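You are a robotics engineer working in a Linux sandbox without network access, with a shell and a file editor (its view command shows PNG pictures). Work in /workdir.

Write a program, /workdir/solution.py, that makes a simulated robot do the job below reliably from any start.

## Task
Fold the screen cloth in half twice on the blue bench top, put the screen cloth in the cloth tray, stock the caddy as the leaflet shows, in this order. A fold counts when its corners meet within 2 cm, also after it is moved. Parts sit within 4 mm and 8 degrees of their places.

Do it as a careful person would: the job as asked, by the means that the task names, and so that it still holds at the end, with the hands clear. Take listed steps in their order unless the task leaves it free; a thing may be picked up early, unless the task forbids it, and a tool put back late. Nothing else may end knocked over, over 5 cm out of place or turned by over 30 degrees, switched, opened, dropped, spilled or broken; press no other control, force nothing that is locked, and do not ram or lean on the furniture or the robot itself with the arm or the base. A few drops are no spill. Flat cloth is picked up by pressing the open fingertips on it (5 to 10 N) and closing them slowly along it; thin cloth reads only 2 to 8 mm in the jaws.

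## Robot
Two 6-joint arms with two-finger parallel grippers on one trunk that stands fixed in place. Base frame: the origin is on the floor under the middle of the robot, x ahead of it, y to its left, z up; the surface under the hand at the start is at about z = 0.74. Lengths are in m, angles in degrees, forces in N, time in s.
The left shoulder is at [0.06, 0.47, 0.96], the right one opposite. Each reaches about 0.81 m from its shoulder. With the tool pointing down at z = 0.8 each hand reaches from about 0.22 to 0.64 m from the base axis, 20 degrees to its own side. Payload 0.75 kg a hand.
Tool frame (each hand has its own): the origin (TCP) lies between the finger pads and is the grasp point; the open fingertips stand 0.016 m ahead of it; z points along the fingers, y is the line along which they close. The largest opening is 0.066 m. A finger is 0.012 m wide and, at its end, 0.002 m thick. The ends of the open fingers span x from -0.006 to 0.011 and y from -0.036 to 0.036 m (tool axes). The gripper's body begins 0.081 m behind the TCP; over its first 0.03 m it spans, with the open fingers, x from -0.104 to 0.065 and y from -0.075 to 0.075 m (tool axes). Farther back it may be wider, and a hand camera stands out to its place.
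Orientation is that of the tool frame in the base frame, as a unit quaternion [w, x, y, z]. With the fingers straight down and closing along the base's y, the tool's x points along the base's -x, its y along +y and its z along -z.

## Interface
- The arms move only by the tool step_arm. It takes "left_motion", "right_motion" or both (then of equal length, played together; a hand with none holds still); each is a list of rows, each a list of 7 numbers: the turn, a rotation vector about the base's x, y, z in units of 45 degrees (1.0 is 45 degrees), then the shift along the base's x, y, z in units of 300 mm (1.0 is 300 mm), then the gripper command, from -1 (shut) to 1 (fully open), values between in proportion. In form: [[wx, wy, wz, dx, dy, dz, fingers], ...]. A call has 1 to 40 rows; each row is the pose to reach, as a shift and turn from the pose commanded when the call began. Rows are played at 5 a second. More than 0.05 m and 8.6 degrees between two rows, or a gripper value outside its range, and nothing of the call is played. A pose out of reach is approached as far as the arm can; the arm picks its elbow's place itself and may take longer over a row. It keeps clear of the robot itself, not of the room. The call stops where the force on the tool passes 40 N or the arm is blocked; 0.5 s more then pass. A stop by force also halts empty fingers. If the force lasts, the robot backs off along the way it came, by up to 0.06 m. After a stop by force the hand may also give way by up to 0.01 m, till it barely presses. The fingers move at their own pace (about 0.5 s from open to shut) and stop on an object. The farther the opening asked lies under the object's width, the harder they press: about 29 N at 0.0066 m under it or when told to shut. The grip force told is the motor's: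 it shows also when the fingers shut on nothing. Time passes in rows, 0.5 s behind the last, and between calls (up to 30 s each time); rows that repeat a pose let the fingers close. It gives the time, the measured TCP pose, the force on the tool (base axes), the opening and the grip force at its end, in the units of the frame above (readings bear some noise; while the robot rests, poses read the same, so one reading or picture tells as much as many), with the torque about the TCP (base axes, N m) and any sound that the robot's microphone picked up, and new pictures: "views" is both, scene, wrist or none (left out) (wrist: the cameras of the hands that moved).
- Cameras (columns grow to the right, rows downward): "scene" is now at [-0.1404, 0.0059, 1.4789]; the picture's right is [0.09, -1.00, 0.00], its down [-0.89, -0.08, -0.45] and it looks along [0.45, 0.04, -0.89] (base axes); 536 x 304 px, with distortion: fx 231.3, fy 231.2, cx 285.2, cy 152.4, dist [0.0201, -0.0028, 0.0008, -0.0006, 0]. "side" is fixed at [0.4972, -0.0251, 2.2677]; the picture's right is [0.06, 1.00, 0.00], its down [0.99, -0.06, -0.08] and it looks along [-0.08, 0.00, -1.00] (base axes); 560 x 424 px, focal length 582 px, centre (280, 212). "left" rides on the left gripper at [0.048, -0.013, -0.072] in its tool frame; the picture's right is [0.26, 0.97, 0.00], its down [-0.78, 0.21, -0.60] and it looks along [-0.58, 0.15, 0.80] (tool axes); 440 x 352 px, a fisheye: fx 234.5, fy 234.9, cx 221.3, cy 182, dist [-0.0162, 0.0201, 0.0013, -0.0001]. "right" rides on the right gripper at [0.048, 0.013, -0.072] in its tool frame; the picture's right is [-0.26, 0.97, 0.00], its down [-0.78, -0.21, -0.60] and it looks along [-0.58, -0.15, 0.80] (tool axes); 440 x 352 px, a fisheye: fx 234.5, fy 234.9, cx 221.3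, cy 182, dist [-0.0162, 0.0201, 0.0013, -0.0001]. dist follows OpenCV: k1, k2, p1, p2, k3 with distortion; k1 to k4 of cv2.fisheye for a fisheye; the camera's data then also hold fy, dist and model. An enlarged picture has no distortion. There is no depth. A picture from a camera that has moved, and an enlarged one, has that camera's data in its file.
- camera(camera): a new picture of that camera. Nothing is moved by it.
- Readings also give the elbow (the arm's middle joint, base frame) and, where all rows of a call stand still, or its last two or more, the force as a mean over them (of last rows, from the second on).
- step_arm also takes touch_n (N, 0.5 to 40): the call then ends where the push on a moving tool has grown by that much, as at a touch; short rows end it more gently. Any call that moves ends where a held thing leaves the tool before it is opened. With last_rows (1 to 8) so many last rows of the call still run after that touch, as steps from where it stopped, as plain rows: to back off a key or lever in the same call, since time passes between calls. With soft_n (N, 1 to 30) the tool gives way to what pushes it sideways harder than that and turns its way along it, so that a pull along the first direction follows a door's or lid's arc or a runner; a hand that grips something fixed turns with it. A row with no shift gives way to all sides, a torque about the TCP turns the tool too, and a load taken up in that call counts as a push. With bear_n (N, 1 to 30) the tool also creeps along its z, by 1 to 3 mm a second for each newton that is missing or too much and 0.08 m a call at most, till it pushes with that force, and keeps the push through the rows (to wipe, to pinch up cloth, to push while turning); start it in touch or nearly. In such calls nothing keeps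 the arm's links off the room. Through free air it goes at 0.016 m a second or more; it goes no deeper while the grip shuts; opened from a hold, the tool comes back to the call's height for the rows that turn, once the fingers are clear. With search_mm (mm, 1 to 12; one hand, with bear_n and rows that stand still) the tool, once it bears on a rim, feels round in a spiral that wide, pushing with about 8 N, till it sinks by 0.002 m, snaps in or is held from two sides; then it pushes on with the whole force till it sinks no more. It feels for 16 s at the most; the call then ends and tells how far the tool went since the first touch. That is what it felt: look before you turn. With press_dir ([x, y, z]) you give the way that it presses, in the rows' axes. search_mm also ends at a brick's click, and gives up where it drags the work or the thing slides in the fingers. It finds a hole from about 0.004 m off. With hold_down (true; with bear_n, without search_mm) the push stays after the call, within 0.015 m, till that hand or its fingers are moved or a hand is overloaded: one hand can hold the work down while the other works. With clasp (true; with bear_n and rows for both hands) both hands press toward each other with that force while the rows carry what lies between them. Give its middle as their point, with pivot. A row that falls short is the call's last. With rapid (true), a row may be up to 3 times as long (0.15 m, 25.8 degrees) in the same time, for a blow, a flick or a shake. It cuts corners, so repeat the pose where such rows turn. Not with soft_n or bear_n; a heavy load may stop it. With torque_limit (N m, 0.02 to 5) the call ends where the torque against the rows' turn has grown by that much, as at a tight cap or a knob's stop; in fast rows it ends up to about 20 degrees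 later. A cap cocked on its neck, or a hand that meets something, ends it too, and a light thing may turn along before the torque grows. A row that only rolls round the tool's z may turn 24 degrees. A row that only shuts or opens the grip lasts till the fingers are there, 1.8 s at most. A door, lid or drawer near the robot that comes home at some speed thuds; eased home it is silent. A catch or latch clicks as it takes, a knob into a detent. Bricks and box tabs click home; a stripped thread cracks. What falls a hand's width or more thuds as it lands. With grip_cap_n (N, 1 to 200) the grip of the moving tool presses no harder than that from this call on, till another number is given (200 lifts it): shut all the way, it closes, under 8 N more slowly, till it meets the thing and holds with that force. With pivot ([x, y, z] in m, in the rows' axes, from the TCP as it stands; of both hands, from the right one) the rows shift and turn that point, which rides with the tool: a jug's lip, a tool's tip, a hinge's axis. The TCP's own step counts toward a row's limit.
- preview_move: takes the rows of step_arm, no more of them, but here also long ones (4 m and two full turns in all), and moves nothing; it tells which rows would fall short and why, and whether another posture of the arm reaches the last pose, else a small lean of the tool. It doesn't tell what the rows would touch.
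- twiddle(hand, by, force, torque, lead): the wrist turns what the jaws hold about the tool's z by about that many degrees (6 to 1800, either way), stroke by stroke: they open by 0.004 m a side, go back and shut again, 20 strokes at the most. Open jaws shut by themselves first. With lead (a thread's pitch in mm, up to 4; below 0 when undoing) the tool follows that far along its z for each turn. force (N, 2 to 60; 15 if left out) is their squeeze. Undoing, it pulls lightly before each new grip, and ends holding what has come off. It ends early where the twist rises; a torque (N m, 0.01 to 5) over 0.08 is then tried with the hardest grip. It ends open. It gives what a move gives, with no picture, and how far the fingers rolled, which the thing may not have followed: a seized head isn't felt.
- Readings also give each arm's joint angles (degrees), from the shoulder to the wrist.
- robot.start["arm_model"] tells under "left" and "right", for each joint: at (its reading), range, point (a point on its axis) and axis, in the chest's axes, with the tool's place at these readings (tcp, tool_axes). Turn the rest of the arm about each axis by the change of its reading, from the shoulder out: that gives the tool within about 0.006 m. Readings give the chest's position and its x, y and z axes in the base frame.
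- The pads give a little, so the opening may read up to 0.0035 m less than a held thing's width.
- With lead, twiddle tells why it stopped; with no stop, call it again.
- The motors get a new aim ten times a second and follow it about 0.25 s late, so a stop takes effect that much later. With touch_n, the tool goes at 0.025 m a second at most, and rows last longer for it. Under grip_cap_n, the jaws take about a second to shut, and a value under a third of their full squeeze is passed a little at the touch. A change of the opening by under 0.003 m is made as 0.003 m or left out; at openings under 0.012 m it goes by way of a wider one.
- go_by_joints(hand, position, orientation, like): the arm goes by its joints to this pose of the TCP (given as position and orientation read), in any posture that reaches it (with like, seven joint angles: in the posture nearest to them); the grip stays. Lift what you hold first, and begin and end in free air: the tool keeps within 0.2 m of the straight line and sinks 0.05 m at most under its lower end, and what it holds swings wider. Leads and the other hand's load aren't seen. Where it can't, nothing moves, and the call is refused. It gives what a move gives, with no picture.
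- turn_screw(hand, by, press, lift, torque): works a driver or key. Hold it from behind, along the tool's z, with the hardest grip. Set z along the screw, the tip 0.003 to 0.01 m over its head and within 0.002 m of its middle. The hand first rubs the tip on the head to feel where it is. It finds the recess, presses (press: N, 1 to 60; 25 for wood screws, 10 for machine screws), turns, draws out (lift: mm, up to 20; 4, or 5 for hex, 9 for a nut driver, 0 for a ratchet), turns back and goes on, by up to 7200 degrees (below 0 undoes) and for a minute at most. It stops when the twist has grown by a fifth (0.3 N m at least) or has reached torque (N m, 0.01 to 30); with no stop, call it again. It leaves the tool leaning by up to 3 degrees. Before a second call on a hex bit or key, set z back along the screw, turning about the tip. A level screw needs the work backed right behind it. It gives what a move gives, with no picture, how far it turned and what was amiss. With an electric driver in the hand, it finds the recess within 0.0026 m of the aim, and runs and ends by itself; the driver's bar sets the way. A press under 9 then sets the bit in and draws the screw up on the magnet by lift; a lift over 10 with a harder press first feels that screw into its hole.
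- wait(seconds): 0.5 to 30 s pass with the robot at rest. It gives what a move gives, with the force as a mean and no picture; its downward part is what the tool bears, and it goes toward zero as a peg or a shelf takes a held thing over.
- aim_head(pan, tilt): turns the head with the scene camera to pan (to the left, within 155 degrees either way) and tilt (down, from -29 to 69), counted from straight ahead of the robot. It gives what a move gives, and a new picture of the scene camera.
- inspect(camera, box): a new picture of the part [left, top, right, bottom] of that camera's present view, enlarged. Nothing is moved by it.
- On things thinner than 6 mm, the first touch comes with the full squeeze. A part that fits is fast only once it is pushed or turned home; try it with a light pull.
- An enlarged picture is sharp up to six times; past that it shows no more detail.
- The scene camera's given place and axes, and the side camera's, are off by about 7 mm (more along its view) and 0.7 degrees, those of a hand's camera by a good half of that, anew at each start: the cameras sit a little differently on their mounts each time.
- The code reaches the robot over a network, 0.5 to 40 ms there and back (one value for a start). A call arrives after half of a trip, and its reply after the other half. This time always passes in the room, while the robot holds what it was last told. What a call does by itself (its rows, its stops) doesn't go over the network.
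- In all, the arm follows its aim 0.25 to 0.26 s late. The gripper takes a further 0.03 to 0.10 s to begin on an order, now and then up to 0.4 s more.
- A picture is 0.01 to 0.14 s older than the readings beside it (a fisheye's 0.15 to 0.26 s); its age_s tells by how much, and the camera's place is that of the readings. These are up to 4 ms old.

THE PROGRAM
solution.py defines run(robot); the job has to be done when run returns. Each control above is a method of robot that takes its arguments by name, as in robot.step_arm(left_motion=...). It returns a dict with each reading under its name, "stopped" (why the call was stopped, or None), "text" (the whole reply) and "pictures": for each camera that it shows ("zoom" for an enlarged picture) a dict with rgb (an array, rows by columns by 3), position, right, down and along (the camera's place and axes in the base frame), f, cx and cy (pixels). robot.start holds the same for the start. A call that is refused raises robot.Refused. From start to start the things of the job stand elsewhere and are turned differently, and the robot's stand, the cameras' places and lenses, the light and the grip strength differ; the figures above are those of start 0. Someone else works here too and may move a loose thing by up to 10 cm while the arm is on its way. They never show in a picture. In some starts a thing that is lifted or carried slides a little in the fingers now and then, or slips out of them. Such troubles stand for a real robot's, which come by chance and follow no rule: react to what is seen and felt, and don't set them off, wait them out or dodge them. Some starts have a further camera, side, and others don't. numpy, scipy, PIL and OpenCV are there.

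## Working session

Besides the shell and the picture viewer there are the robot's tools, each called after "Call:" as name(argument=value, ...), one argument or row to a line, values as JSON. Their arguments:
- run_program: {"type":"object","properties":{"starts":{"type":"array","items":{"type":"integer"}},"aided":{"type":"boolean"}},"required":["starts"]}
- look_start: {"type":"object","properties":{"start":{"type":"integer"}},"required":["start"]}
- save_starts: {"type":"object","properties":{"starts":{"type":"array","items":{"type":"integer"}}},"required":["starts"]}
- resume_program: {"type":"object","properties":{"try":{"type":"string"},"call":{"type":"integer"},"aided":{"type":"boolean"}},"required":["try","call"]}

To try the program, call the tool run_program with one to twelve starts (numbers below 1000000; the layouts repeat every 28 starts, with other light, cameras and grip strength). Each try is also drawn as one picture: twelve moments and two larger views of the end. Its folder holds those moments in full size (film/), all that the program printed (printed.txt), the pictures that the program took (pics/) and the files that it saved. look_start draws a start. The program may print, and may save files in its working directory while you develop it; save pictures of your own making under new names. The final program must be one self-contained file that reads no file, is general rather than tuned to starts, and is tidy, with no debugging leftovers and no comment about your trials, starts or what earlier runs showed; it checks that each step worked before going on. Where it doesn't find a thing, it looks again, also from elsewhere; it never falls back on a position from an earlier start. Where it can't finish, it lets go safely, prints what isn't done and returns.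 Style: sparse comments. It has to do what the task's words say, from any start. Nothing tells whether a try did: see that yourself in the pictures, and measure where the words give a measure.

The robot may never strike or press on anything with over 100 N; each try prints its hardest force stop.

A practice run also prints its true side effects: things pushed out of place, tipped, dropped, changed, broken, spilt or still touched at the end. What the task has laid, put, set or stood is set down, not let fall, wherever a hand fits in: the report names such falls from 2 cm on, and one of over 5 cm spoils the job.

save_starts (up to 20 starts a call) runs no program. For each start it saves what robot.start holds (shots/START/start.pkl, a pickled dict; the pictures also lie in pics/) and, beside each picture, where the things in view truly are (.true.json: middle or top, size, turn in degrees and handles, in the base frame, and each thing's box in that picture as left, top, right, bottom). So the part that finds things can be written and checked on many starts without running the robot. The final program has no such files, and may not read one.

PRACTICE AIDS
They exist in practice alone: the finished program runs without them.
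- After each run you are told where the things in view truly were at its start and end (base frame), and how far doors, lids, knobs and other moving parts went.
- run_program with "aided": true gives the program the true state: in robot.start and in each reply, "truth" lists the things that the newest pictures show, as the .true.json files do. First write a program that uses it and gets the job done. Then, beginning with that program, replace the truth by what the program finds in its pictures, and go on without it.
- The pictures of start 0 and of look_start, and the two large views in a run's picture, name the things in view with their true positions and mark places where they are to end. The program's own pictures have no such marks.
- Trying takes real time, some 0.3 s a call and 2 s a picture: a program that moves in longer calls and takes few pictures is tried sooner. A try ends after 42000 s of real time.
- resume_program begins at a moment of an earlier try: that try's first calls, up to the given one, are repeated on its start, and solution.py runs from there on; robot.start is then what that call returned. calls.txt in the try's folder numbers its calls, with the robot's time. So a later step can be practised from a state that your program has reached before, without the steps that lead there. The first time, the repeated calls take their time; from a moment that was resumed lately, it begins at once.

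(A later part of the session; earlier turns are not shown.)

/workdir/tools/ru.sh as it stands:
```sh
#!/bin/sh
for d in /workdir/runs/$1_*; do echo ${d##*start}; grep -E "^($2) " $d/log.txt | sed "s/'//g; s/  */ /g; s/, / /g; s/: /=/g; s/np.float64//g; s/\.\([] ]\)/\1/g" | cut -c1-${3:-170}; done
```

```bash
cd /workdir; tools/ru.sh 081 'C|N (hang|land|closed|lifted|near|pinch|laid|plan|crease)|STOP|SHORT|R|FAILED' 150 2>&1 | awk '/^[0-9]+$/{p=($1==152||$1==167||$1==145||$1==158||$1==146)} p'
```

```text
145
N plan #34 [445 88.3] 0.0 15.9 [solvent bottle]
N plan #50 [445 88.3] 0.0 15.9 []
N pinch #63 [0.0024 0.0024] [ 0.1 -1.7 -0.3 -0.4 0.3 0.4] [ 1.7 1.1 0.7 0.2 0.3 -0.4]
N hang #66 (143 3 43) (147 9 41) (-149 19 53) (-149 14 44)
N laid #68 [0.0024 0.0024]
C f1 #72 (4 6 1) (2 1 2) c3,c2 (154 48) (-143 66) [-142.4 67.7] [158.5 56 ] [ nan 14.1]
N near #75 [-143.1 65.5]
N land #81 [-5.2 3.9] None 2.7 3.0
N closed #82 6.8
N lifted #83 5.2
C take #85 (-0 7 1) (-3 -0 21) c3,c2 (90 67) (-155 61) 5.2 68.0
C far #88 (-0 7 1) (-4 -0 21) c3,c2 (88 68) (3 53) [102.5 56 ] [91.9 71.5]
C f2 #95 (-0 6 1) (-3 1 15) (-12 -2 22) max 25 top 23 c3 (88 69 0) 
C tap #102 (-0 6 1) (1 2 9) (-5 1 15) max 16 top 16 c3 (88 69 0) 
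C first #106 (-0 6 1) (1 2 9) (-5 1 15) max 16 top 16 c3 (88 69 0) [88.9 75 ] [-6 -7.5]
C tap #112 (-0 6 1) (1 2 9) (-5 1 15) max 16 top 16 c3 (88 69 0) 
C seen #116 (-0 6 1) (1 2 9) (-5 1 15) max 16 top 16 c3 (88 69 0) [88.9 75.3] [-6 -7.3] 0.0 7.4
N crease #120 -143.9
N land #125 [-9.3 -5.5] -9.7 1.1 -4.9
C land #125 (-0 6 1) (1 2 9) (-5 1 15) max 16 top 16 c3 (88 69 0) 
C hold #127 (2 5 1) (3 0 9) (-4 -0 15) max 16 top 25 c3 (88 69 0) [-38.4 5.2] 11.8
C mid #129 (5 3 2) (6 -1 9) (-1 -1 15) max 15 top 67 c3 (74 55 0) 11.4
C down #131 (3 4 2) (4 0 9) (-12 2 16) max 21 top 36 c3 (79 67 4) 11.2
C first #138 (3 4 2) (4 0 9) (-11 2 15) max 19 top 21 c3 (79 67 4) [83.3 71.5] [-14.8 -4 ]
C tap #145 (3 4 2) (4 0 9) (-11 2 15) max 19 top 21 c3 (79 67 4) 
C seen #149 (3 4 2) (4 0 9) (-11 2 15) max 19 top 21 c3 (79 67 4) [83.5 72 ] [-15 -4.5] 0.0 15.1
C pinched #156 (2 4 2) (5 1 9) (-16 -8 27) max 33 top 40 c3 (59 73 4) 2.4
C drawn #163 (2 5 2) (6 1 3) (5 0 9) max 10 top 26 c3 (59 73 4) [68.5 78 ] [-1.8 -6 ]
C tap #170 (3 4 2) (7 1 2) (6 0 7) max 9 top 26 c3 (58 74 4) 
C seen #174 (3 4 2) (7 1 2) (6 0 7) max 9 top 26 c3 (58 74 4) [68 79.3] [-0.8 -4.8] 0.0 1.9
R cloth max 9 xy 7 off (-7 10 4) | parts ok ok ok ok ok ok ok ok
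146
N plan #34 [441 127] 22.6 17.4 [screen spray]
N plan #52 [441 127] 22.6 17.4 []
N pinch #68 [0.0051 0.0024] [ 1.4 -0.1 -0.9 0 0.2 0.2] [-0.3 4.4 -1.4 0.5 0.3 -0.3]
N hang #71 (137 0 39) (143 4 40) (-146 5 53) (-149 -5 51)
N laid #73 [0.0024 0.0024]
C f1 #77 (5 6 1) (3 9 0) c3,c2 (143 62) (-155 61) [-152.8 69.3] [148.8 69 ] [nan 5.5]
N near #80 [-152.2 68.7]
N land #85 [-5.7 2 ] -7.9 2.2 2.8
N closed #86 6.5
N lifted #87 4.1
C take #89 (-0 7 1) (-7 4 5) c3,c2 (57 76) (-193 64) 4.1 90.0
C far #92 (-0 7 1) (-7 4 5) c3,c2 (57 76) (-43 63) [70.8 69 ] [61.5 80.1]
C f2 #99 (3 5 2) (-5 2 17) (-9 -5 19) max 23 top 23 c3 (56 76 0) 
C tap #106 (3 5 2) (1 2 12) (-4 -4 15) max 17 top 23 c3 (56 76 0) 
C first #110 (3 5 2) (1 2 12) (-4 -4 15) max 17 top 23 c3 (56 76 0) [62 80.4] [-8.3 -8 ]
C tap #117 (3 5 2) (1 2 12) (-4 -4 15) max 17 top 23 c3 (56 76 0) 
C seen #121 (3 5 2) (1 2 12) (-4 -4 15) max 17 top 23 c3 (56 76 0) [62 80.4] [-7.8 -8 ] 0.5 8.9
N crease #125 -147.9
N land #130 [-10.4 -4.2] -11.3 0.5 -4.9
C land #130 (3 5 2) (1 2 12) (-4 -4 15) max 17 top 23 c3 (56 76 0) 
C hold #132 (2 6 1) (-0 2 13) (-10 -0 15) max 19 top 29 c3 (60 79 0) [-44.2 6.7] 10.2
C mid #134 (4 3 2) (2 0 11) (-10 -0 15) max 19 top 70 c3 (73 49 0) 3.1
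C down #136 (3 3 2) (2 1 12) (-12 0 15) max 20 top 40 c3 (71 68 4) 3.1
C first #143 (3 3 2) (3 1 11) (-12 0 15) max 20 top 24 c3 (69 68 4) [73.8 72.8] [-17.8 -4.5]
C tap #150 (3 3 2) (3 1 11) (-12 0 15) max 20 top 24 c3 (69 69 4) 
C seen #154 (3 3 2) (3 1 11) (-12 0 15) max 20 top 24 c3 (69 69 4) [74 74.3] [-16 -4.3] 0.3 15.8
C pinched #160 (4 3 2) (2 2 11) (-32 -4 35) max 49 top 41 c3 (53 70 4) 2.4
C drawn #167 (3 4 2) (3 3 10) (-6 2 17) max 18 top 26 c3 (55 70 4) [60.3 75.8] [-11.8 -4.8]
C tap #173 (4 4 2) (4 3 9) (-2 3 13) max 13 top 26 c3 (54 70 4) 
C seen #177 (4 4 2) (4 3 9) (-2 3 13) max 13 top 26 c3 (54 70 4) [59 75.8] [-6 -2.8] 0.3 5.8
R cloth max 13 xy 6 off (-8 23 4) | parts ok ok ok ok ok ok ok ok
152
N plan #34 [411 121.2] 1.6 14.7 []
STOP call 45 stopped in row 2 (left hand)=the held thing left the tool; the commanded pose is now the measured one
N pinch #55 [0.0025 0.0025] [ 1.5 0.7 -0.4 0.2 0.3 0.5] [ 2 4 -0.8 -0 0.5 -0.2]
N hang #58 (141 -10 41) (143 -6 39) (-149 15 47) (-150 8 41)
N laid #60 [0.0025 0.0025]
C f1 #64 (4 7 1) (4 8 2) c3,c2 (144 65) (-155 62) [-153.3 70.9] [149.6 73.4] [ nan -0.5]
N near #67 [-154.7 68.8]
N land #72 [-6 4.6] None 3.4 2.8
N closed #73 8.4
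N lifted #74 4.8
C take #76 (2 8 1) (-8 3 6) c3,c2 (118 66) (-135 63) 4.8 35.7
C far #79 (2 7 1) (-8 3 6) c3,c2 (117 66) (17 66) [125.9 73.4] [120 72]
C f2 #86 (1 7 1) (2 5 14) (-10 -2 19) max 23 top 21 c3 (118 66 0) 
C tap #95 (1 7 1) (5 4 9) (-1 -2 15) max 17 top 20 c3 (118 66 0) 
C first #99 (1 7 1) (5 4 9) (-1 -2 15) max 17 top 20 c3 (118 66 0) [122.5 74.3] [-6.5 -9.3]
C tap #105 (1 7 1) (5 4 9) (-1 -2 15) max 17 top 20 c3 (118 66 0) 
C seen #109 (1 7 1) (5 4 9) (-1 -2 15) max 17 top 20 c3 (118 66 0) [122.2 74 ] [-6.3 -9.3] 2.3 7.8
N crease #113 -148.7
N land #118 [-9.9 -4.8] -9.7 1.5 -5.0
C land #118 (1 7 2) (5 4 9) (-1 -2 15) max 16 top 19 c3 (118 66 0) 
C hold #120 (3 6 2) (8 3 9) (-1 -2 15) max 16 top 23 c3 (118 66 0) [-43.4 3.9] 12.6
C mid #122 (3 6 2) (8 1 10) (-3 -2 15) max 17 top 70 c3 (74 60 0) 9.8
C down #124 (4 5 2) (7 2 9) (-1 -1 15) max 15 top 53 c3 (64 57 4) 4.2
C first #131 (4 4 2) (7 1 9) (-6 0 15) max 17 top 25 c3 (62 58 4) [68 65.8] [-10.8 -6 ]
C tap #137 (4 5 2) (7 2 9) (-5 0 15) max 17 top 25 c3 (62 58 4) 
C seen #141 (4 5 2) (7 2 9) (-5 0 15) max 17 top 25 c3 (62 58 4) [68 66] [-11.3 -5 ] 1.4 10.5
R cloth max 17 xy 12 off (-7 28 4) | parts ok ok ok ok ok ok ok ok
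158
N plan #34 [411 87.5] 0.0 19.0 [inspection torch]
N plan #49 [422 105.4] 6.0 18.9 []
N pinch #63 [0.0023 0.0023] [ 0.5 -0.1 -0.2 0 0.2 0.4] [ 3.5 6.9 2.2 0.3 0.8 -0.5]
N hang #66 (140 -12 42) (146 -8 41) (-151 14 44) (-151 7 37)
N laid #68 [0.0023 0.0023]
C f1 #72 (3 6 1) (3 2 2) c3,c2 (142 64) (-156 64) [-155.1 66.9] [147.3 70.4] [nan 3.7]
N near #75 [-155.5 64.9]
N land #80 [-4.5 3.9] None 3.4 3.3
N closed #81 8.6
N lifted #82 4.0
C take #84 (-0 6 1) (1 2 10) c3,c2 (92 83) (-155 61) 4.0 52.0
C far #87 (1 7 1) (0 2 10) c3,c2 (91 82) (-8 65) [107.3 70.4] [95.7 85.6]
C f2 #94 (-0 6 1) (1 1 16) (-10 0 20) max 22 top 24 c3 (91 84 0) 
C tap #101 (-0 6 1) (6 1 11) (-5 2 16) max 17 top 24 c3 (91 84 0) 
C first #105 (-0 6 1) (6 1 11) (-5 2 16) max 17 top 24 c3 (91 84 0) [97.2 89.4] [-10.8 -4.3]
C tap #110 (-0 6 1) (6 1 11) (-5 2 16) max 17 top 24 c3 (91 84 0) 
C seen #114 (-0 6 1) (6 1 11) (-5 2 16) max 17 top 24 c3 (91 84 0) [96.9 89.9] [-11 -4] 1.3 10.2
N crease #118 -142.9
N land #123 [-10.6 -4.8] -12.0 1.5 -5.0
C land #123 (-0 6 1) (6 1 11) (-5 2 16) max 17 top 24 c3 (91 84 0) 
C hold #125 (0 5 1) (7 1 11) (-6 4 16) max 17 top 25 c3 (92 84 0) [-38.7 5 ] 12.5
C mid #127 (1 5 1) (7 1 11) (-6 4 16) max 17 top 65 c3 (78 60 0) 10.9
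C down #129 (2 4 1) (5 2 11) (-12 4 16) max 21 top 36 c3 (75 68 4) 10.9
C first #136 (1 4 1) (4 2 11) (-12 5 16) max 21 top 26 c3 (74 68 4) [78.8 73.3] [-15 -2.5]
C tap #142 (2 4 1) (5 2 11) (-10 5 15) max 19 top 26 c3 (73 69 4) 
C seen #146 (2 4 1) (5 2 11) (-10 5 15) max 19 top 26 c3 (73 69 4) [79 74.8] [-14.8 -2.5] 0.8 14.2
C pinched #153 (2 4 1) (3 4 11) (-18 -7 28) max 35 top 42 c3 (55 75 4) 2.3
C drawn #160 (2 4 1) (6 5 5) (-0 7 11) max 13 top 28 c3 (55 75 4) [66.5 80.3] [-7.3 -1 ]
C tap #165 (2 4 2) (6 5 5) (-1 8 8) max 11 top 28 c3 (55 75 4) 
C seen #169 (2 4 2) (6 5 5) (-1 8 8) max 11 top 28 c3 (55 75 4) [65.8 82.3] [-5 -3] 0.8 4.5
SHORT call 200  approached as far as the arm can=row 14 (row 14=the arm cant take that pose from this posture; short by 0.017 m and 5.0 degrees)
R cloth max 11 xy 8 off (-6 12 4) | parts ok ok ok ok ok ok ok ok
167
N plan #34 [418 110.4] 4.2 18.6 []
N pinch #46 [0.0023 0.0023] [ 0.3 -0.1 -0.4 -0.1 0.4 0.2] [ 0.2 1.4 0.7 -0.1 0.5 -0.3]
N hang #49 (143 -0 42) (148 1 41) (-147 16 46) (-149 10 37)
N laid #51 [0.0023 0.0023]
C f1 #55 (4 4 2) (2 3 2) c3,c2 (150 60) (-148 66) [-148.2 70.4] [154.9 65.5] [nan 8.1]
N near #58 [-148.2 69.3]
N land #63 [-4.4 4.2] None 3.4 3.1
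N closed #64 5.9
N lifted #65 4.3
C take #67 (1 5 1) (-7 0 9) c3,c2 (112 62) (-141 65) 4.3 45.7
C far #70 (2 5 1) (-7 0 10) c3,c2 (111 62) (15 63) [121.1 65.5] [114.9 67 ]
C f2 #77 (2 5 2) (-1 2 16) (-11 -1 23) max 26 top 24 c3 (111 62 0) 
C tap #83 (2 5 1) (3 3 9) (-2 1 14) max 14 top 19 c3 (111 62 0) 
C first #87 (2 5 1) (3 3 9) (-2 1 14) max 14 top 19 c3 (111 62 0) [113.4 68.5] [-5 -5.3]
C tap #94 (2 5 1) (3 3 9) (-1 1 14) max 14 top 19 c3 (111 62 0) 
C seen #98 (2 5 1) (3 3 9) (-1 1 14) max 14 top 19 c3 (111 62 0) [113.1 68.2] [-4.8 -4.8] 0.0 5.1
N crease #102 -146.6
N land #107 [-8.6 -5 ] -9.0 1.3 -4.9
C land #107 (2 5 1) (3 3 9) (-1 1 14) max 14 top 19 c3 (111 62 0) 
C hold #109 (1 5 1) (2 2 10) (-4 0 15) max 16 top 24 c3 (112 62 0) [-40.9 5.2] 12.5
C mid #111 (2 4 2) (3 1 11) (-6 0 17) max 18 top 69 c3 (78 63 0) 10.1
C down #113 (3 2 2) (2 1 9) (-9 -0 17) max 19 top 39 c3 (79 69 4) 10.1
C first #120 (4 2 2) (3 1 9) (-8 -0 16) max 19 top 21 c3 (75 69 4) [77.8 72.5] [-12.8 -3.8]
C tap #126 (3 3 2) (3 1 9) (-7 1 13) max 15 top 21 c3 (75 69 4) 
C seen #130 (3 3 2) (3 1 9) (-7 1 13) max 15 top 21 c3 (75 69 4) [78 73.5] [-10.8 -4.3] 0.0 10.8
R cloth max 15 xy 10 off (-1 14 4) | parts ok ok ok ok ok ok ok ok
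```

```bash
cd /workdir; tools/ru.sh 081 'C (f1|take|f2|seen|drawn|pinched|hold|down)|N (hang|land|closed|lifted|near|pinch|plan)|STOP|SHORT|R|FAILED' 140 2>&1 | awk '/^[0-9]+$/{p=($1==154||$1==179||$1==144||$1==153||$1==142||$1==161)} p'
```

```text
142
N plan #34 [407 81.7] -3.2 19.0 []
N pinch #46 [0.0024 0.0024] [ 1.9 -1.5 0.8 0.2 0.8 0.3] [ 2 -0.7 -0.3 -0.1 0.4 -0.3]
N hang #49 (145 -7 43) (151 -4 42) (-146 23 49) (-147 8 43)
C f1 #55 (5 7 1) (4 4 2) c3,c2 (145 65) (-152 62) [-150.8 69.1] [151 73.4] [ nan -2.1]
N near #58 [-149.7 67.9]
N land #64 [-5 2.7] None 3.3 3.4
N closed #65 11.0
N lifted #66 11.0
C take #68 (3 6 1) (35 16 78) c3,c2 (132 65) (-161 47) 11.0 26.9
C f2 #78 (3 6 1) (4 3 15) (-152 -74 11) max 174 top 39 c3 (132 65 0) 
C seen #100 (4 5 1) (11 2 10) (-152 -74 11) max 180 top 40 c3 (132 65 0) [142.3 71.2] [ 0 -5.5] 4.0 3.8
N land #109 [-6.6 -6.4] -20.4 2.2 -5.5
N land #115 [ 4.6 -3.9] -0.8 2.1 -5.2
N land #121 [-5.3 -5.7] -14.7 2.5 -5.1
C hold #124 (4 5 1) (10 2 10) (-151 -73 15) max 177 top 40 c3 (132 65 0) [-40 0.6] 0.0
C down #128 (-5 4 1) (-1 10 10) (64 -155 15) max 177 top 40 c3 (192 104 0) 0.0
FAILED #141 the folded cloths corner is not to be seen
R cloth max 177 xy 177 off (29 -237 2) | parts true [-306 -29.9] z-29 t0 true [-194 -171.2] z-29 t0 true [-317 -47.3] z-29 t0 true [ -45 -18
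144
N plan #34 [430 109.6] 25.8 7.1 [screen spray]
N plan #49 [430 109.6] 25.8 7.1 []
N pinch #63 [0.0025 0.0022] [ 0.8 -2.1 1.1 0 0.3 0.6] [ 2.5 8 4.4 0.5 0.4 -0.5]
N hang #66 (136 3 39) (143 4 39) (-147 2 40) (-157 -2 52)
C f1 #72 (13 5 1) (11 31 0) c3,c2 (134 64) (-162 41) [-152 73.4] [149.5 69.3] [nan 4.2]
N near #75 [-152.8 73.4]
N land #80 [-4.7 2.9] -5.3 4.4 2.8
N closed #81 2.2
N lifted #82 2.2
N near #86 [-166.1 60.7]
N land #91 [-7.5 1.8] -8.3 4.8 2.4
N closed #92 5.0
N lifted #93 3.6
C take #95 (-2 17 -1) (-11 12 0) c3,c2 (54 64) (-198 40) 3.6 90.0
C f2 #105 (-7 17 0) (-10 10 22) (-15 -14 27) max 42 top 39 c3 (50 69 0) 
C seen #126 (-7 17 0) (1 24 10) (-5 -12 23) max 39 top 42 c3 (50 69 0) [53.2 92.8] [-1.5 -1.3] 0.0 2.3
N land #135 [-8.7 -5.2] -11.9 3.0 -5.1
C hold #137 (-7 17 0) (-0 25 11) (-3 -10 18) max 35 top 43 c3 (50 69 0) [-31.5 9.2] 4.3
C down #141 (-7 17 0) (-2 26 12) (-0 11 14) max 29 top 43 c3 (59 56 4) 4.3
C seen #157 (-5 17 0) (-0 27 10) (4 12 13) max 29 top 42 c3 (57 58 4) [67.8 83.3] [ -6.8 -14.8] 0.0 13.6
C pinched #163 (-4 17 0) (1 27 6) (7 1 28) max 35 top 40 c3 (40 61 4) 2.5
C drawn #170 (-4 17 0) (1 29 4) (16 14 24) max 32 top 40 c3 (40 61 4) [67.5 89.8] [ -5.5 -23.5]
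C seen #180 (-4 16 0) (1 28 4) (17 17 17) max 29 top 40 c3 (40 62 4) [69 91] [ -8 -19.3] 0.0 18.1
C pinched #187 (-7 16 0) (-6 28 4) (11 10 33) max 38 top 40 c3 (29 67 4) 2.5
C drawn #194 (-8 16 0) (-6 29 2) (4 28 17) max 33 top 31 c3 (30 68 4) [74.8 97.3] [-41.5 -5 ]
C seen #204 (-8 17 0) (-6 30 1) (8 28 6) max 31 top 31 c3 (29 68 4) [56 99.3] [-21.3 -6 ] 0.0 21.5
R cloth max 31 xy 31 off (-8 8 6) | parts ok ok ok ok ok ok ok ok
153
N plan #34 [407 105.4] -4.4 17.4 []
STOP call 50 stopped in row 5 (right hand)=the held thing left the tool; the commanded pose is now the measured one
N pinch #53 [0.0023 0.0019] [0.3 0.5 0.1 0.1 0.2 0.1] [ 6.2 10 2.5 -0.2 0.6 -0.7]
N hang #56 (132 1 41) (150 -2 44) (-142 9 40) (-162 8 58)
C f1 #62 (25 2 0) (24 43 0) c3,c2 (132 63) (-164 42) [-140.7 84.8] [155.9 69.9] [ nan -0.7]
N near #65 [-140.8 83.8]
N land #70 [-5.8 3.8] -5.9 3.5 3.1
N closed #71 2.3
N lifted #72 2.3
N near #76 [-140.8 83.8]
N land #81 [-6.1 3.3] None 3.6 3.0
N closed #82 2.7
N lifted #83 2.7
N near #87 [-140.8 83.8]
N land #92 [-5.3 4.7] None 3.7 2.9
STOP call 93 stopped in row 4 (left hand)=the force on the tool passed its limit at 48 N (the readings are from after the stop); the command
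N closed #94 2.7
N lifted #95 2.7
N near #99 [-140.8 83.8]
N land #105 [-4 2.7] None 4.9 2.9
N closed #106 1.9
N lifted #107 1.9
FAILED #109 the strips two layers could not be pinched
R cloth max 296 xy 296 off (11 -353 -1) | parts true [-166 -286.8] z-29 t0 true [-164.1 7.9] z-29 t0 true [-244 -74.3] z-29 t0 true [-157.1 
154
N plan #34 [426 122.1] 9.2 19.4 [air blower]
N plan #50 [426 122.1] 9.2 19.4 []
STOP call 65 stopped in row 5 (right hand)=the held thing left the tool; the commanded pose is now the measured one
N pinch #71 [0.0025 0.0023] [ 0.3 -0.8 1.6 0.2 0.2 0.3] [ 0.8 7.6 0.4 0.5 0.3 -0.2]
N hang #74 (138 -14 41) (143 -13 41) (-150 13 45) (-149 4 39)
C f1 #80 (8 7 2) (7 8 2) c3,c2 (140 66) (-157 59) [-154.6 68.9] [150.3 73.7] [ nan -1.1]
N near #83 [-154.5 67.3]
N land #88 [-3.8 2.6] -5.4 4.9 3.0
N closed #89 3.2
N lifted #90 2.9
N near #94 [-154.5 67.3]
N land #99 [-4 1.8] None 4.9 3.1
N closed #100 2.9
N lifted #101 2.9
N near #105 [-154.5 67.3]
N land #110 [-5.3 3.7] None 5.1 2.9
N closed #111 4.8
N lifted #112 4.4
C take #114 (-15 22 -1) (-0 -2 4) c3,c2 (87 80) (-148 55) 4.4 60.3
C f2 #124 (-18 20 0) (20 17 14) (4 17 16) max 41 top 20 c3 (86 81 0) 
C seen #148 (-18 20 0) (20 20 11) (4 21 12) max 40 top 20 c3 (87 81 0) [111.8 100 ] [-18.5 -1.5] 14.0 8.8
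N land #157 [-10.5 -4.9] -15.2 2.9 -5.0
N land #163 [-2.8 -4.1] -6.5 2.8 -5.1
C hold #165 (-15 20 0) (23 18 11) (4 21 12) max 40 top 30 c3 (90 80 0) [-40.6 8.1] 10.5
C down #169 (-18 19 0) (15 19 10) (-5 22 14) max 34 top 41 c3 (54 53 4) 3.8
C seen #187 (-19 19 0) (15 19 9) (-4 23 13) max 35 top 29 c3 (53 54 4) [72.5 77 ] [-22.3 1 ] 8.4 16.9
C pinched #194 (-15 15 0) (14 21 7) (-16 14 24) max 35 top 38 c3 (40 61 4) 2.3
C drawn #201 (-16 16 0) (15 21 5) (5 21 5) max 32 top 28 c3 (41 61 4) [61.8 86.3] [-10.3 -2.3]
C seen #212 (-16 16 0) (16 22 3) (4 23 1) max 33 top 28 c3 (41 61 4) [62.3 88.5] [-9 -2.3] 8.4 3.2
STOP call 244 stopped in row 5 (right hand)=the held thing left the tool; the commanded pose is now the measured one
R cloth max 33 xy 33 off (-7 24 5) | parts ok ok ok ok ok ok ok ok
161
N plan #34 [441 128.2] 15.0 10.9 [solvent bottle]
N plan #50 [441 128.2] 15.0 10.9 []
N pinch #66 [0.0026 0.002] [2.2 0.5 0.3 0.4 0.3 0.6] [ 4.4 6.6 0 -0 0.5 -0.4]
N hang #69 (142 6 42) (151 8 43) (-148 10 28) (-150 3 32)
C f1 #75 (4 4 2) (4 9 2) c3,c2 (146 58) (-152 68) [-151.3 76.3] [150.5 64.1] [nan 9.2]
N near #78 [-150.1 77 ]
N land #83 [-4.8 4.7] None 2.1 2.8
N closed #84 5.5
N lifted #85 5.1
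C take #87 (0 5 1) (-7 6 7) c3,c2 (71 58) (-182 68) 5.1 84.0
C f2 #97 (0 5 2) (-9 -4 15) (-24 -8 20) max 33 top 21 c3 (71 58 0) 
C seen #118 (1 5 2) (-5 -4 9) (-16 -8 15) max 25 top 17 c3 (71 58 0) [73.4 64.8] [-16.3 -13.8] 0.0 19.5
C pinched #125 (1 5 1) (-10 -5 9) (-39 -15 47) max 65 top 48 c3 (69 58 0) 2.0
C drawn #132 (1 5 1) (-7 -1 9) (-14 3 17) max 22 top 18 c3 (69 58 0) [72.1 65.5] [-16.8 -4.5]
C seen #142 (1 5 1) (-6 -0 9) (-13 5 17) max 22 top 18 c3 (69 58 0) [72.1 65.5] [-16 -3.8] 0.0 16.0
C pinched #149 (1 5 2) (-7 -0 8) (-35 -5 32) max 48 top 37 c3 (67 59 0) 2.2
C drawn #156 (1 5 2) (-6 2 5) (-15 7 12) max 20 top 20 c3 (67 59 0) [70.1 65.8] [-13.5 0 ]
C seen #167 (1 5 1) (-6 2 5) (-15 8 9) max 20 top 17 c3 (68 58 0) [70.9 66.3] [-13 -0.8] 0.0 13.2
N land #177 [-9.9 -5.8] -10.2 0.0 -5.2
C hold #179 (0 5 2) (-7 3 5) (-15 10 8) max 20 top 28 c3 (68 59 0) [-46.6 6.4] 5.9
C down #183 (2 3 1) (-13 8 4) (-17 13 7) max 23 top 43 c3 (87 44 5) 4.2
C seen #200 (2 3 1) (-13 8 3) (-17 13 6) max 22 top 27 c3 (84 45 5) [86.3 57.8] [-16.5 -1.5] 0.0 16.6
C pinched #207 (-32 7 4) (-41 9 26) (-47 21 44) max 68 top 54 c3 (81 42 6) 3.5
C drawn #214 (-16 5 1) (-30 -3 13) (-21 9 30) max 38 top 36 c3 (99 50 5) [98 58] [-24 -6.5]
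C seen #223 (-20 4 0) (-31 -3 9) (-15 10 10) max 32 top 28 c3 (100 49 5) [100.3 58 ] [-15.5 0 ] 0.0 15.8
C pinched #230 (-41 -13 30) (-42 -6 26) (-43 10 48) max 65 top 54 c3 (99 53 5) 4.2
C drawn #237 (-24 -15 14) (-28 -11 11) (-13 3 23) max 32 top 31 c3 (110 56 5) [109.8 58.5] [-15 -4.3]
C seen #247 (-26 -18 12) (-27 -8 9) (-11 6 10) max 34 top 28 c3 (111 55 5) [111 61] [-11.3 -0.3] 0.0 11.6
R cloth max 34 xy 32 off (-1 -8 5) | parts ok ok ok ok ok ok ok ok
179
N plan #34 [415 135.4] 7.6 8.6 []
N pinch #52 [0.0026 0.0023] [ 0.7 0.6 -0.3 0.4 0.4 0.4] [ 2.4 3.4 0 0.1 0.6 -0.5]
N hang #55 (143 -4 42) (147 -2 40) (-148 26 43) (-148 3 36)
C f1 #61 (2 9 0) (1 4 2) c3,c2 (147 59) (-151 64) [-150.5 69.1] [150.5 69.3] [nan 3.2]
N near #64 [-151.5 68 ]
N land #69 [-4.3 3 ] -3.7 3.9 3.1
N closed #70 3.4
N lifted #71 3.4
N near #75 [-151.5 68 ]
N land #80 [-3.2 2 ] None 4.2 3.4
N closed #81 3.6
N lifted #82 3.6
C take #84 (-18 27 0) (-0 -1 9) c3,c2 (113 63) (-140 60) 3.6 47.1
C f2 #94 (-21 26 0) (-11 21 17) (-29 19 18) max 39 top 34 c3 (112 65 0) 
C seen #119 (-20 26 0) (-10 22 16) (-22 22 9) max 33 top 34 c3 (112 65 0) [112.7 91.4] [-20 -3.3] 14.0 10.2
N land #128 [-9.8 -4.5] -13.8 1.3 -5.1
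C hold #130 (-21 26 0) (-11 23 16) (-24 25 9) max 35 top 27 c3 (113 64 0) [-42.7 6.3] 13.0
C down #134 (-19 25 -1) (-12 23 16) (-25 27 7) max 37 top 48 c3 (59 53 5) 3.4
C seen #152 (-18 26 -1) (-9 24 13) (-23 28 6) max 37 top 31 c3 (56 53 5) [57 81.5] [-20.3 -1 ] 8.4 14.5
C pinched #159 (-17 23 -1) (-16 10 16) (-50 31 35) max 68 top 53 c3 (50 55 5) 2.6
C drawn #166 (-16 25 -1) (1 11 4) (-19 37 21) max 47 top 35 c3 (52 54 5) [53.8 88 ] [-20.8 -2.8]
C seen #177 (-17 25 -1) (-1 12 7) (-14 37 3) max 40 top 31 c3 (53 54 5) [51.8 91.8] [-9.5 0.3] 8.4 4.9
R cloth max 40 xy 40 off (-2 28 6) | parts ok ok ok ok ok ok ok ok
```

```bash
cd /workdir; ls runs/081_start142 runs/081_start179 | grep -E 's_0[5-8]' | tr '\n' ' '; cat tools/mont.py; tools/ru.sh 074 'N (land|closed|lifted|pinch)|C take' 120 | grep -v -- '-[45]\.[0-9]$' | cut -c1-110; tools/ru.sh 070 'N (land|closed|lifted|pinch)|C take' 120 | grep -v -- '-[45]\.[0-9]$' | cut -c1-110
```

```text
s_050z.png s_055z.png s_056z.png s_058l.png s_064l.png s_068l.png s_069z.png s_071l.png s_072z.png s_079z.png s_086z.png s_088l.png s_089l.png s_056z.png s_061z.png s_062z.png s_064l.png s_069l.png s_075l.png s_080l.png s_084l.png s_085z.png s_087l.png s_088z.png import sys,cv2,numpy as np
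def mont(ims,cols,scale=1.0,labels=None):
    ims=[cv2.resize(i,None,fx=scale,fy=scale,interpolation=cv2.INTER_CUBIC if scale>1 else cv2.INTER_AREA) for i in ims]
    h=max(i.shape[0] for i in ims); w=max(i.shape[1] for i in ims)
    rows=(len(ims)+cols-1)//cols
    M=np.zeros((rows*h,cols*w,3),np.uint8)
    for k,i in enumerate(ims):
        r,c=divmod(k,cols); M[r*h:r*h+i.shape[0],c*w:c*w+i.shape[1]]=i
        if labels: cv2.putText(M,str(labels[k]),(c*w+3,r*h+14),0,0.5,(0,0,255),1)
    return M
if __name__=='__main__':
    out,cols,scale=sys.argv[1],int(sys.argv[2]),float(sys.argv[3]); fs=sys.argv[4:]
    cv2.imwrite(out,mont([cv2.imread(f) for f in fs],cols,scale,[ '/'.join(f.split('/')[-3::2]) for f in fs]))
116
N pinch #63 [0.0022 0.0026] [ 0.7 -0.1 -1 0.1 0.1 0.3] [ 0.6 4.2 2.2 0.3 0.8 -0.4]
N land #81 [-6 3] None 2.6 2.8
C take #84 (-1 8 0) (-3 -4 4) c3,c2 (106 61) (-154 64) 5.2 54.6
120
N pinch #68 [0.0025 0.0025] [ 5.1 -1.5 1.4 0.2 0.5 0.7] [ 2.7 6.1 3.1 -0.2 0.7 -0.7]
N land #85 [-5.4 3.2] -6.3 4.3 2.7
C take #88 (-1 7 1) (-8 -0 8) c3,c2 (92 65) (-163 66) 5.0 68.7
121
N pinch #48 [0.0026 0.0026] [ 1.3 -2.7 0.8 0.2 0.1 0.7] [ 0.6 1.6 0.9 -0.2 0.6 -0.3]
N land #65 [-5.9 2.9] None 4.5 2.8
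C take #68 (1 5 2) (-2 -2 8) c3,c2 (91 69) (-167 65) 9.0 68.7
123
N pinch #54 [0.0024 0.0024] [ 2.3 -0.7 1 -0.1 0.2 0.3] [ 4 6.4 -0.1 -0.1 0.8 -0.3]
N land #71 [-4.4 2.1] -3.8 4.7 3.5
C take #74 (1 10 -1) (-8 -1 9) c3,c2 (113 62) (-145 67) 7.2 46.8
124
N pinch #45 [0.0025 0.0025] [ 0.8 -2 0.6 -0.2 0.6 0.3] [ 0.8 1.4 -0.3 0.2 0.4 -0 ]
N land #62 [-5.9 4.2] -6.7 4.1 3.1
C take #65 (1 14 0) (3 7 30) c3,c2 (125 59) (-129 59) 3.0 34.0
125
N pinch #50 [0.0025 0.0023] [ 1.3 -0.3 0.5 -0 0.5 0.3] [ 1.2 8.7 0.3 0.1 0.8 -0.3]
N land #67 [-5.4 3.7] None 4.4 3.2
C take #70 (1 6 1) (-8 2 6) c3,c2 (131 62) (-123 65) 4.6 24.5
126
129
N pinch #45 [0.0025 0.0025] [ 0.4 -1.6 0.8 -0.1 0.6 0.2] [ 0.2 2.1 1 -0.2 0.8 -0.1]
N land #62 [-5.5 3.3] None 4.5 3.2
C take #65 (-2 6 1) (-2 3 8) c3,c2 (84 74) (-163 64) 3.6 68.7
132
N pinch #47 [0.0024 0.0024] [ 0.9 -1.6 1 0 0.5 0.4] [ 0.7 1.2 -1.1 0.2 0.5 -0.2]
N land #64 [-5.6 3.7] None 4.7 2.6
C take #67 (-1 9 1) (-7 -0 8) c3,c2 (88 59) (-166 63) 5.2 68.7
133
N pinch #70 [0.0026 0.0026] [ 0.9 1 1 -0 0.2 0.4] [ 3.3 9 -1.5 -0 0.3 -0.1]
N land #88 [-6.2 1.5] -6.7 2.6 2.8
C take #91 (-1 8 1) (-1 -2 3) c3,c2 (76 67) (-185 59) 4.8 80.0
137
N pinch #48 [0.0023 0.0023] [ 1.7 -1.1 -0.2 -0.2 0.4 -0 ] [ 5.5 0.1 0.6 -0.1 0.5 -1 ]
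139
N pinch #47 [0.0027 0.0023] [ 0 -2.1 -0.2 -0.1 0.5 0.4] [ 1.2 1.3 1.1 0.1 0.1 -0 ]
N land #64 [-4.8 3.7] None 3.3 3.1
C take #67 (-1 6 1) (-7 1 7) c3,c2 (114 63) (-140 64) 4.9 45.7
85
N pinch #53 [0.0024 0.0] [ 2.4 -2.2 0.4 -0.3 0.5 0.6] [ 4.4 3.7 -0.1 0.1 0.4 -0.6]
N pinch #67 [0.0024 0.0021] [ 2.4 -2.1 0.4 -0.3 0.7 0.5] [ 5 3.9 0.1 0 0.1 -0.4]
N land #83 [-5.2 3.1] -5.6 4.4 3.1
C take #86 (2 5 1) (-7 0 8) c3,c2 (85 64) (-169 64) 4.8 66.3
86
N pinch #48 [0.0027 0.0023] [-0.3 -1.7 0.1 -0.4 0.4 0.3] [ 2.1 0.5 0.4 -0.2 0.3 -0.5]
N land #65 [-5.4 2.6] None 3.6 3.1
C take #68 (47 47 0) (-1 -0 3) c3,c2 (87 18) (-125 64) 4.6 26.9
87
N pinch #50 [0.0025 0.0032] [ 1.2 -0.9 1.9 -0.2 0.7 0.3] [ 2.2 1.9 1.3 0 0.4 -0.4]
N land #66 [-6.1 1.7] None 5.0 3.1
C take #69 (2 8 1) (-1 5 4) c3,c2 (133 65) (-123 63) 5.0 26.9
88
N pinch #62 [0.0025 0.0023] [-0.1 -0.7 0.2 0.2 0.2 0.1] [ 0.6 5.6 0.6 0.3 1.1 -0.4]
N land #78 [-4.8 1.9] None 3.9 2.9
C take #81 (7 8 2) (40 34 60) c3,c2 (80 62) (-214 39) 2.3 75.1
89
N pinch #66 [0.0025 0.0025] [ 2 -0.2 0.5 0.1 0.4 0.3] [ 2.8 2.9 0.5 0.2 0.2 -0.4]
N land #82 [-5.1 3.5] None 3.8 3.2
C take #85 (1 6 1) (-4 -4 5) c3,c2 (104 51) (-156 66) 5.1 60.0
90
N pinch #69 [0.0025 0.0025] [ 2.3 -0.4 1.3 0.3 0.3 0.6] [ 1.3 4.3 -0.2 0.3 0.6 -0.7]
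N land #85 [-4 3.8] -4.6 3.5 3.1
C take #88 (1 5 1) (-2 1 7) c3,c2 (66 72) (-189 67) 4.3 90.0
91
N pinch #46 [0.0025 0.0023] [ 1.3 -1.2 -0.4 0.1 0.6 0.4] [ 2 1 2.1 0 0.4 -0.5]
N land #63 [-5.4 4.3] None 2.7 3.3
C take #66 (2 6 0) (-7 -2 9) c3,c2 (128 62) (-127 66) 4.8 26.9
92
N pinch #76 [0.0024 0.0024] [ 0.2 -1.5 0.9 -0 0.2 0.5] [ 3.1 3.6 2.5 -0 0.7 -0.4]
N land #92 [-5.7 3.7] None 4.0 2.9
C take #95 (1 7 1) (-8 2 9) c3,c2 (86 68) (-166 63) 4.4 68.7
```

```bash
cd /workdir; for r in 070 074; do tools/ru.sh $r 'C (far|f2|tap)' 120 | awk '/^[0-9]+$/{if(l)print l; l="";print;next} /C tap/{l=$0;next} {print} END{print l}' | sed 's/C //; s/ #[0-9]*//; s/ top.*//; s/c3,c2//' | paste -sd' ' | sed 's/ \([0-9]*\) far/\n\1 far/g'; done;  tools/ru.sh 081 'C (far)' 120 | paste -sd' ' | sed 's/ \([0-9]*\) C far/\n\1 far/g'
```

```text
85 far (2 5 1) (-7 -1 9)  (85 64) (-20 67) [94.9 72.1] [89.1 67.2] f2 (1 5 2) (10 5 16) (-5 3 19) max 20 tap (1 5 2) (14 7 9) (-0 3 15) max 18
86 far (46 47 0) (-1 -0 3)  (87 18) (26 65) [135.8 66.9] [135.9 64.4] f2 (47 47 0) (46 45 12) (43 43 15) max 67 tap (46 47 0) (50 46 8) (46 45 12) max 68
87 far (2 8 1) (-1 6 4)  (132 65) (29 63) [137.6 71.8] [135.7 72.9] f2 (2 8 1) (1 5 16) (-6 -2 19) max 22 tap (2 8 1) (6 5 11) (-1 -2 16) max 18
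88 far (9 7 2) (83 84 72)  (80 62) (-106 -15) [89.8 73 ] [90 70.2] f2 (10 7 2) (9 4 18) (-133 -71 21) max 164 tap (10 7 2) (11 4 18) (-133 -71 21) max 164
89 far (1 6 1) (-4 -4 5)  (104 51) (-0 58) [107.6 57.9] [106.6 57 ] f2 (1 6 1) (-4 6 15) (-11 4 22) max 25 tap (1 6 1) (1 6 10) (-2 5 15) max 16
90 far (1 5 1) (-2 2 6)  (66 72) (-43 67) [71.5 71.3] [70 74.2] f2 (1 5 2) (5 2 15) (-3 0 20) max 20 tap (1 5 2) (9 3 10) (3 2 15) max 15
91 far (2 6 0) (-7 -2 9)  (128 62) (23 68) [133 69.6] [132.1 67.7] f2 (2 7 1) (6 8 13) (1 3 19) max 19 tap (2 7 1) (8 9 9) (7 3 15) max 17
92 far (1 7 1) (-8 3 9)  (86 68) (-17 63) [93.1 71.2] [91.1 73.6] f2 (0 6 1) (2 5 13) (-4 -2 19) max 20 tap (0 6 1) (4 5 8) (2 -1 15) max 16
116 far (-1 8 0) (-2 -4 4)  (106 61) (-4 63) [109.3 66 ] [107.8 68.9] f2 (-2 7 1) (-1 5 17) (-4 2 21) max 21 tap (-2 7 2) (5 6 12) (6 4 15) max 17
120 far (-1 7 1) (-7 -1 8)  (92 65) (-15 67) [94 70.2] [95 71.4] f2 (-2 6 2) (2 4 16) (-4 -1 22) max 22 tap (-2 6 2) (5 5 9) (2 2 15) max 15
121 far (1 5 2) (-2 -1 8)  (91 69) (-14 66) [96.4 71.2] [95.3 73.3] f2 (0 6 1) (17 6 12) (12 3 18) max 22 tap (0 6 1) (17 6 12) (12 3 18) max 22
123 far (1 10 -1) (-7 -1 9)  (113 62) (5 67) [117.6 68 ] [117.5 72.3] f2 (1 11 0) (12 12 13) (2 7 20) max 21 tap (2 11 0) (14 11 11) (7 7 17) max 21
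124 far (0 13 0) (3 7 30)  (125 60) (20 60) [128.3 69.2] [129.9 71.6] f2 (1 11 1) (12 8 3) (-0 -2 19) max 22 tap (2 11 1) (12 8 3) (4 -1 16) max 19
125 far (1 5 1) (-7 2 6)  (131 63) (27 63) [138.8 67.7] [134.9 66.7] f2 (1 5 2) (-2 -0 15) (-8 -7 19) max 23 tap (1 5 1) (1 0 10) (-4 -5 15) max 19 126
129 far (-1 5 1) (-2 3 7)  (83 74) (-8 64) [98 68] [86 77.5] f2 (-1 5 1) (11 3 14) (3 -1 21) max 21 tap (-2 6 1) (11 3 14) (2 2 19) max 19
132 far (-1 9 1) (-8 1 8)  (88 59) (-17 66) [93 70.7] [91.5 66 ] f2 (-0 7 1) (9 4 8) (10 -14 24) max 33 tap (0 7 1) (10 4 6) (12 -14 23) max 33
133 far (-1 9 1) (-1 -2 4)  (75 66) (-42 63) [77.2 71.6] [78.2 74.5] f2 (-1 9 2) (-2 5 21) (-9 2 24) max 26 tap (-1 9 1) (5 6 13) (1 6 15) max 16 137
139 far (-1 7 1) (-8 2 7)  (114 62) (16 64) [121.2 68.6] [116.1 69 ] f2 (0 6 1) (5 3 14) (-4 -2 19) max 20 tap (0 6 1) (8 2 10) (4 -1 14) max 15
142 C far #71 (3 6 1) (87 96 86) c3,c2 (132 65) (-63 -27) [136.2 73.4] [138.3 70.2]
144 far #98 (-2 17 -1) (-12 11 0) c3,c2 (53 64) (-51 46) [71.5 69.3] [55.9 80.8]
145 far #88 (-0 7 1) (-4 -0 21) c3,c2 (88 68) (3 53) [102.5 56 ] [91.9 71.5]
146 far #92 (-0 7 1) (-7 4 5) c3,c2 (57 76) (-43 63) [70.8 69 ] [61.5 80.1]
152 far #79 (2 7 1) (-8 3 6) c3,c2 (117 66) (17 66) [125.9 73.4] [120 72] 153
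154 far #117 (-15 22 -1) (-0 -3 4) c3,c2 (87 80) (0 63) [102 73.7] [88.1 98 ]
158 far #87 (1 7 1) (0 2 10) c3,c2 (91 82) (-8 65) [107.3 70.4] [95.7 85.6]
161 far #90 (0 5 1) (-8 6 7) c3,c2 (71 58) (-33 55) [78.5 64.1] [74.1 64.3] 165
167 far #70 (2 5 1) (-7 0 10) c3,c2 (111 62) (15 63) [121.1 65.5] [114.9 67 ]
179 far #87 (-18 27 0) (0 0 9) c3,c2 (113 63) (11 59) [115.5 69.3] [98.5 87.4]
```

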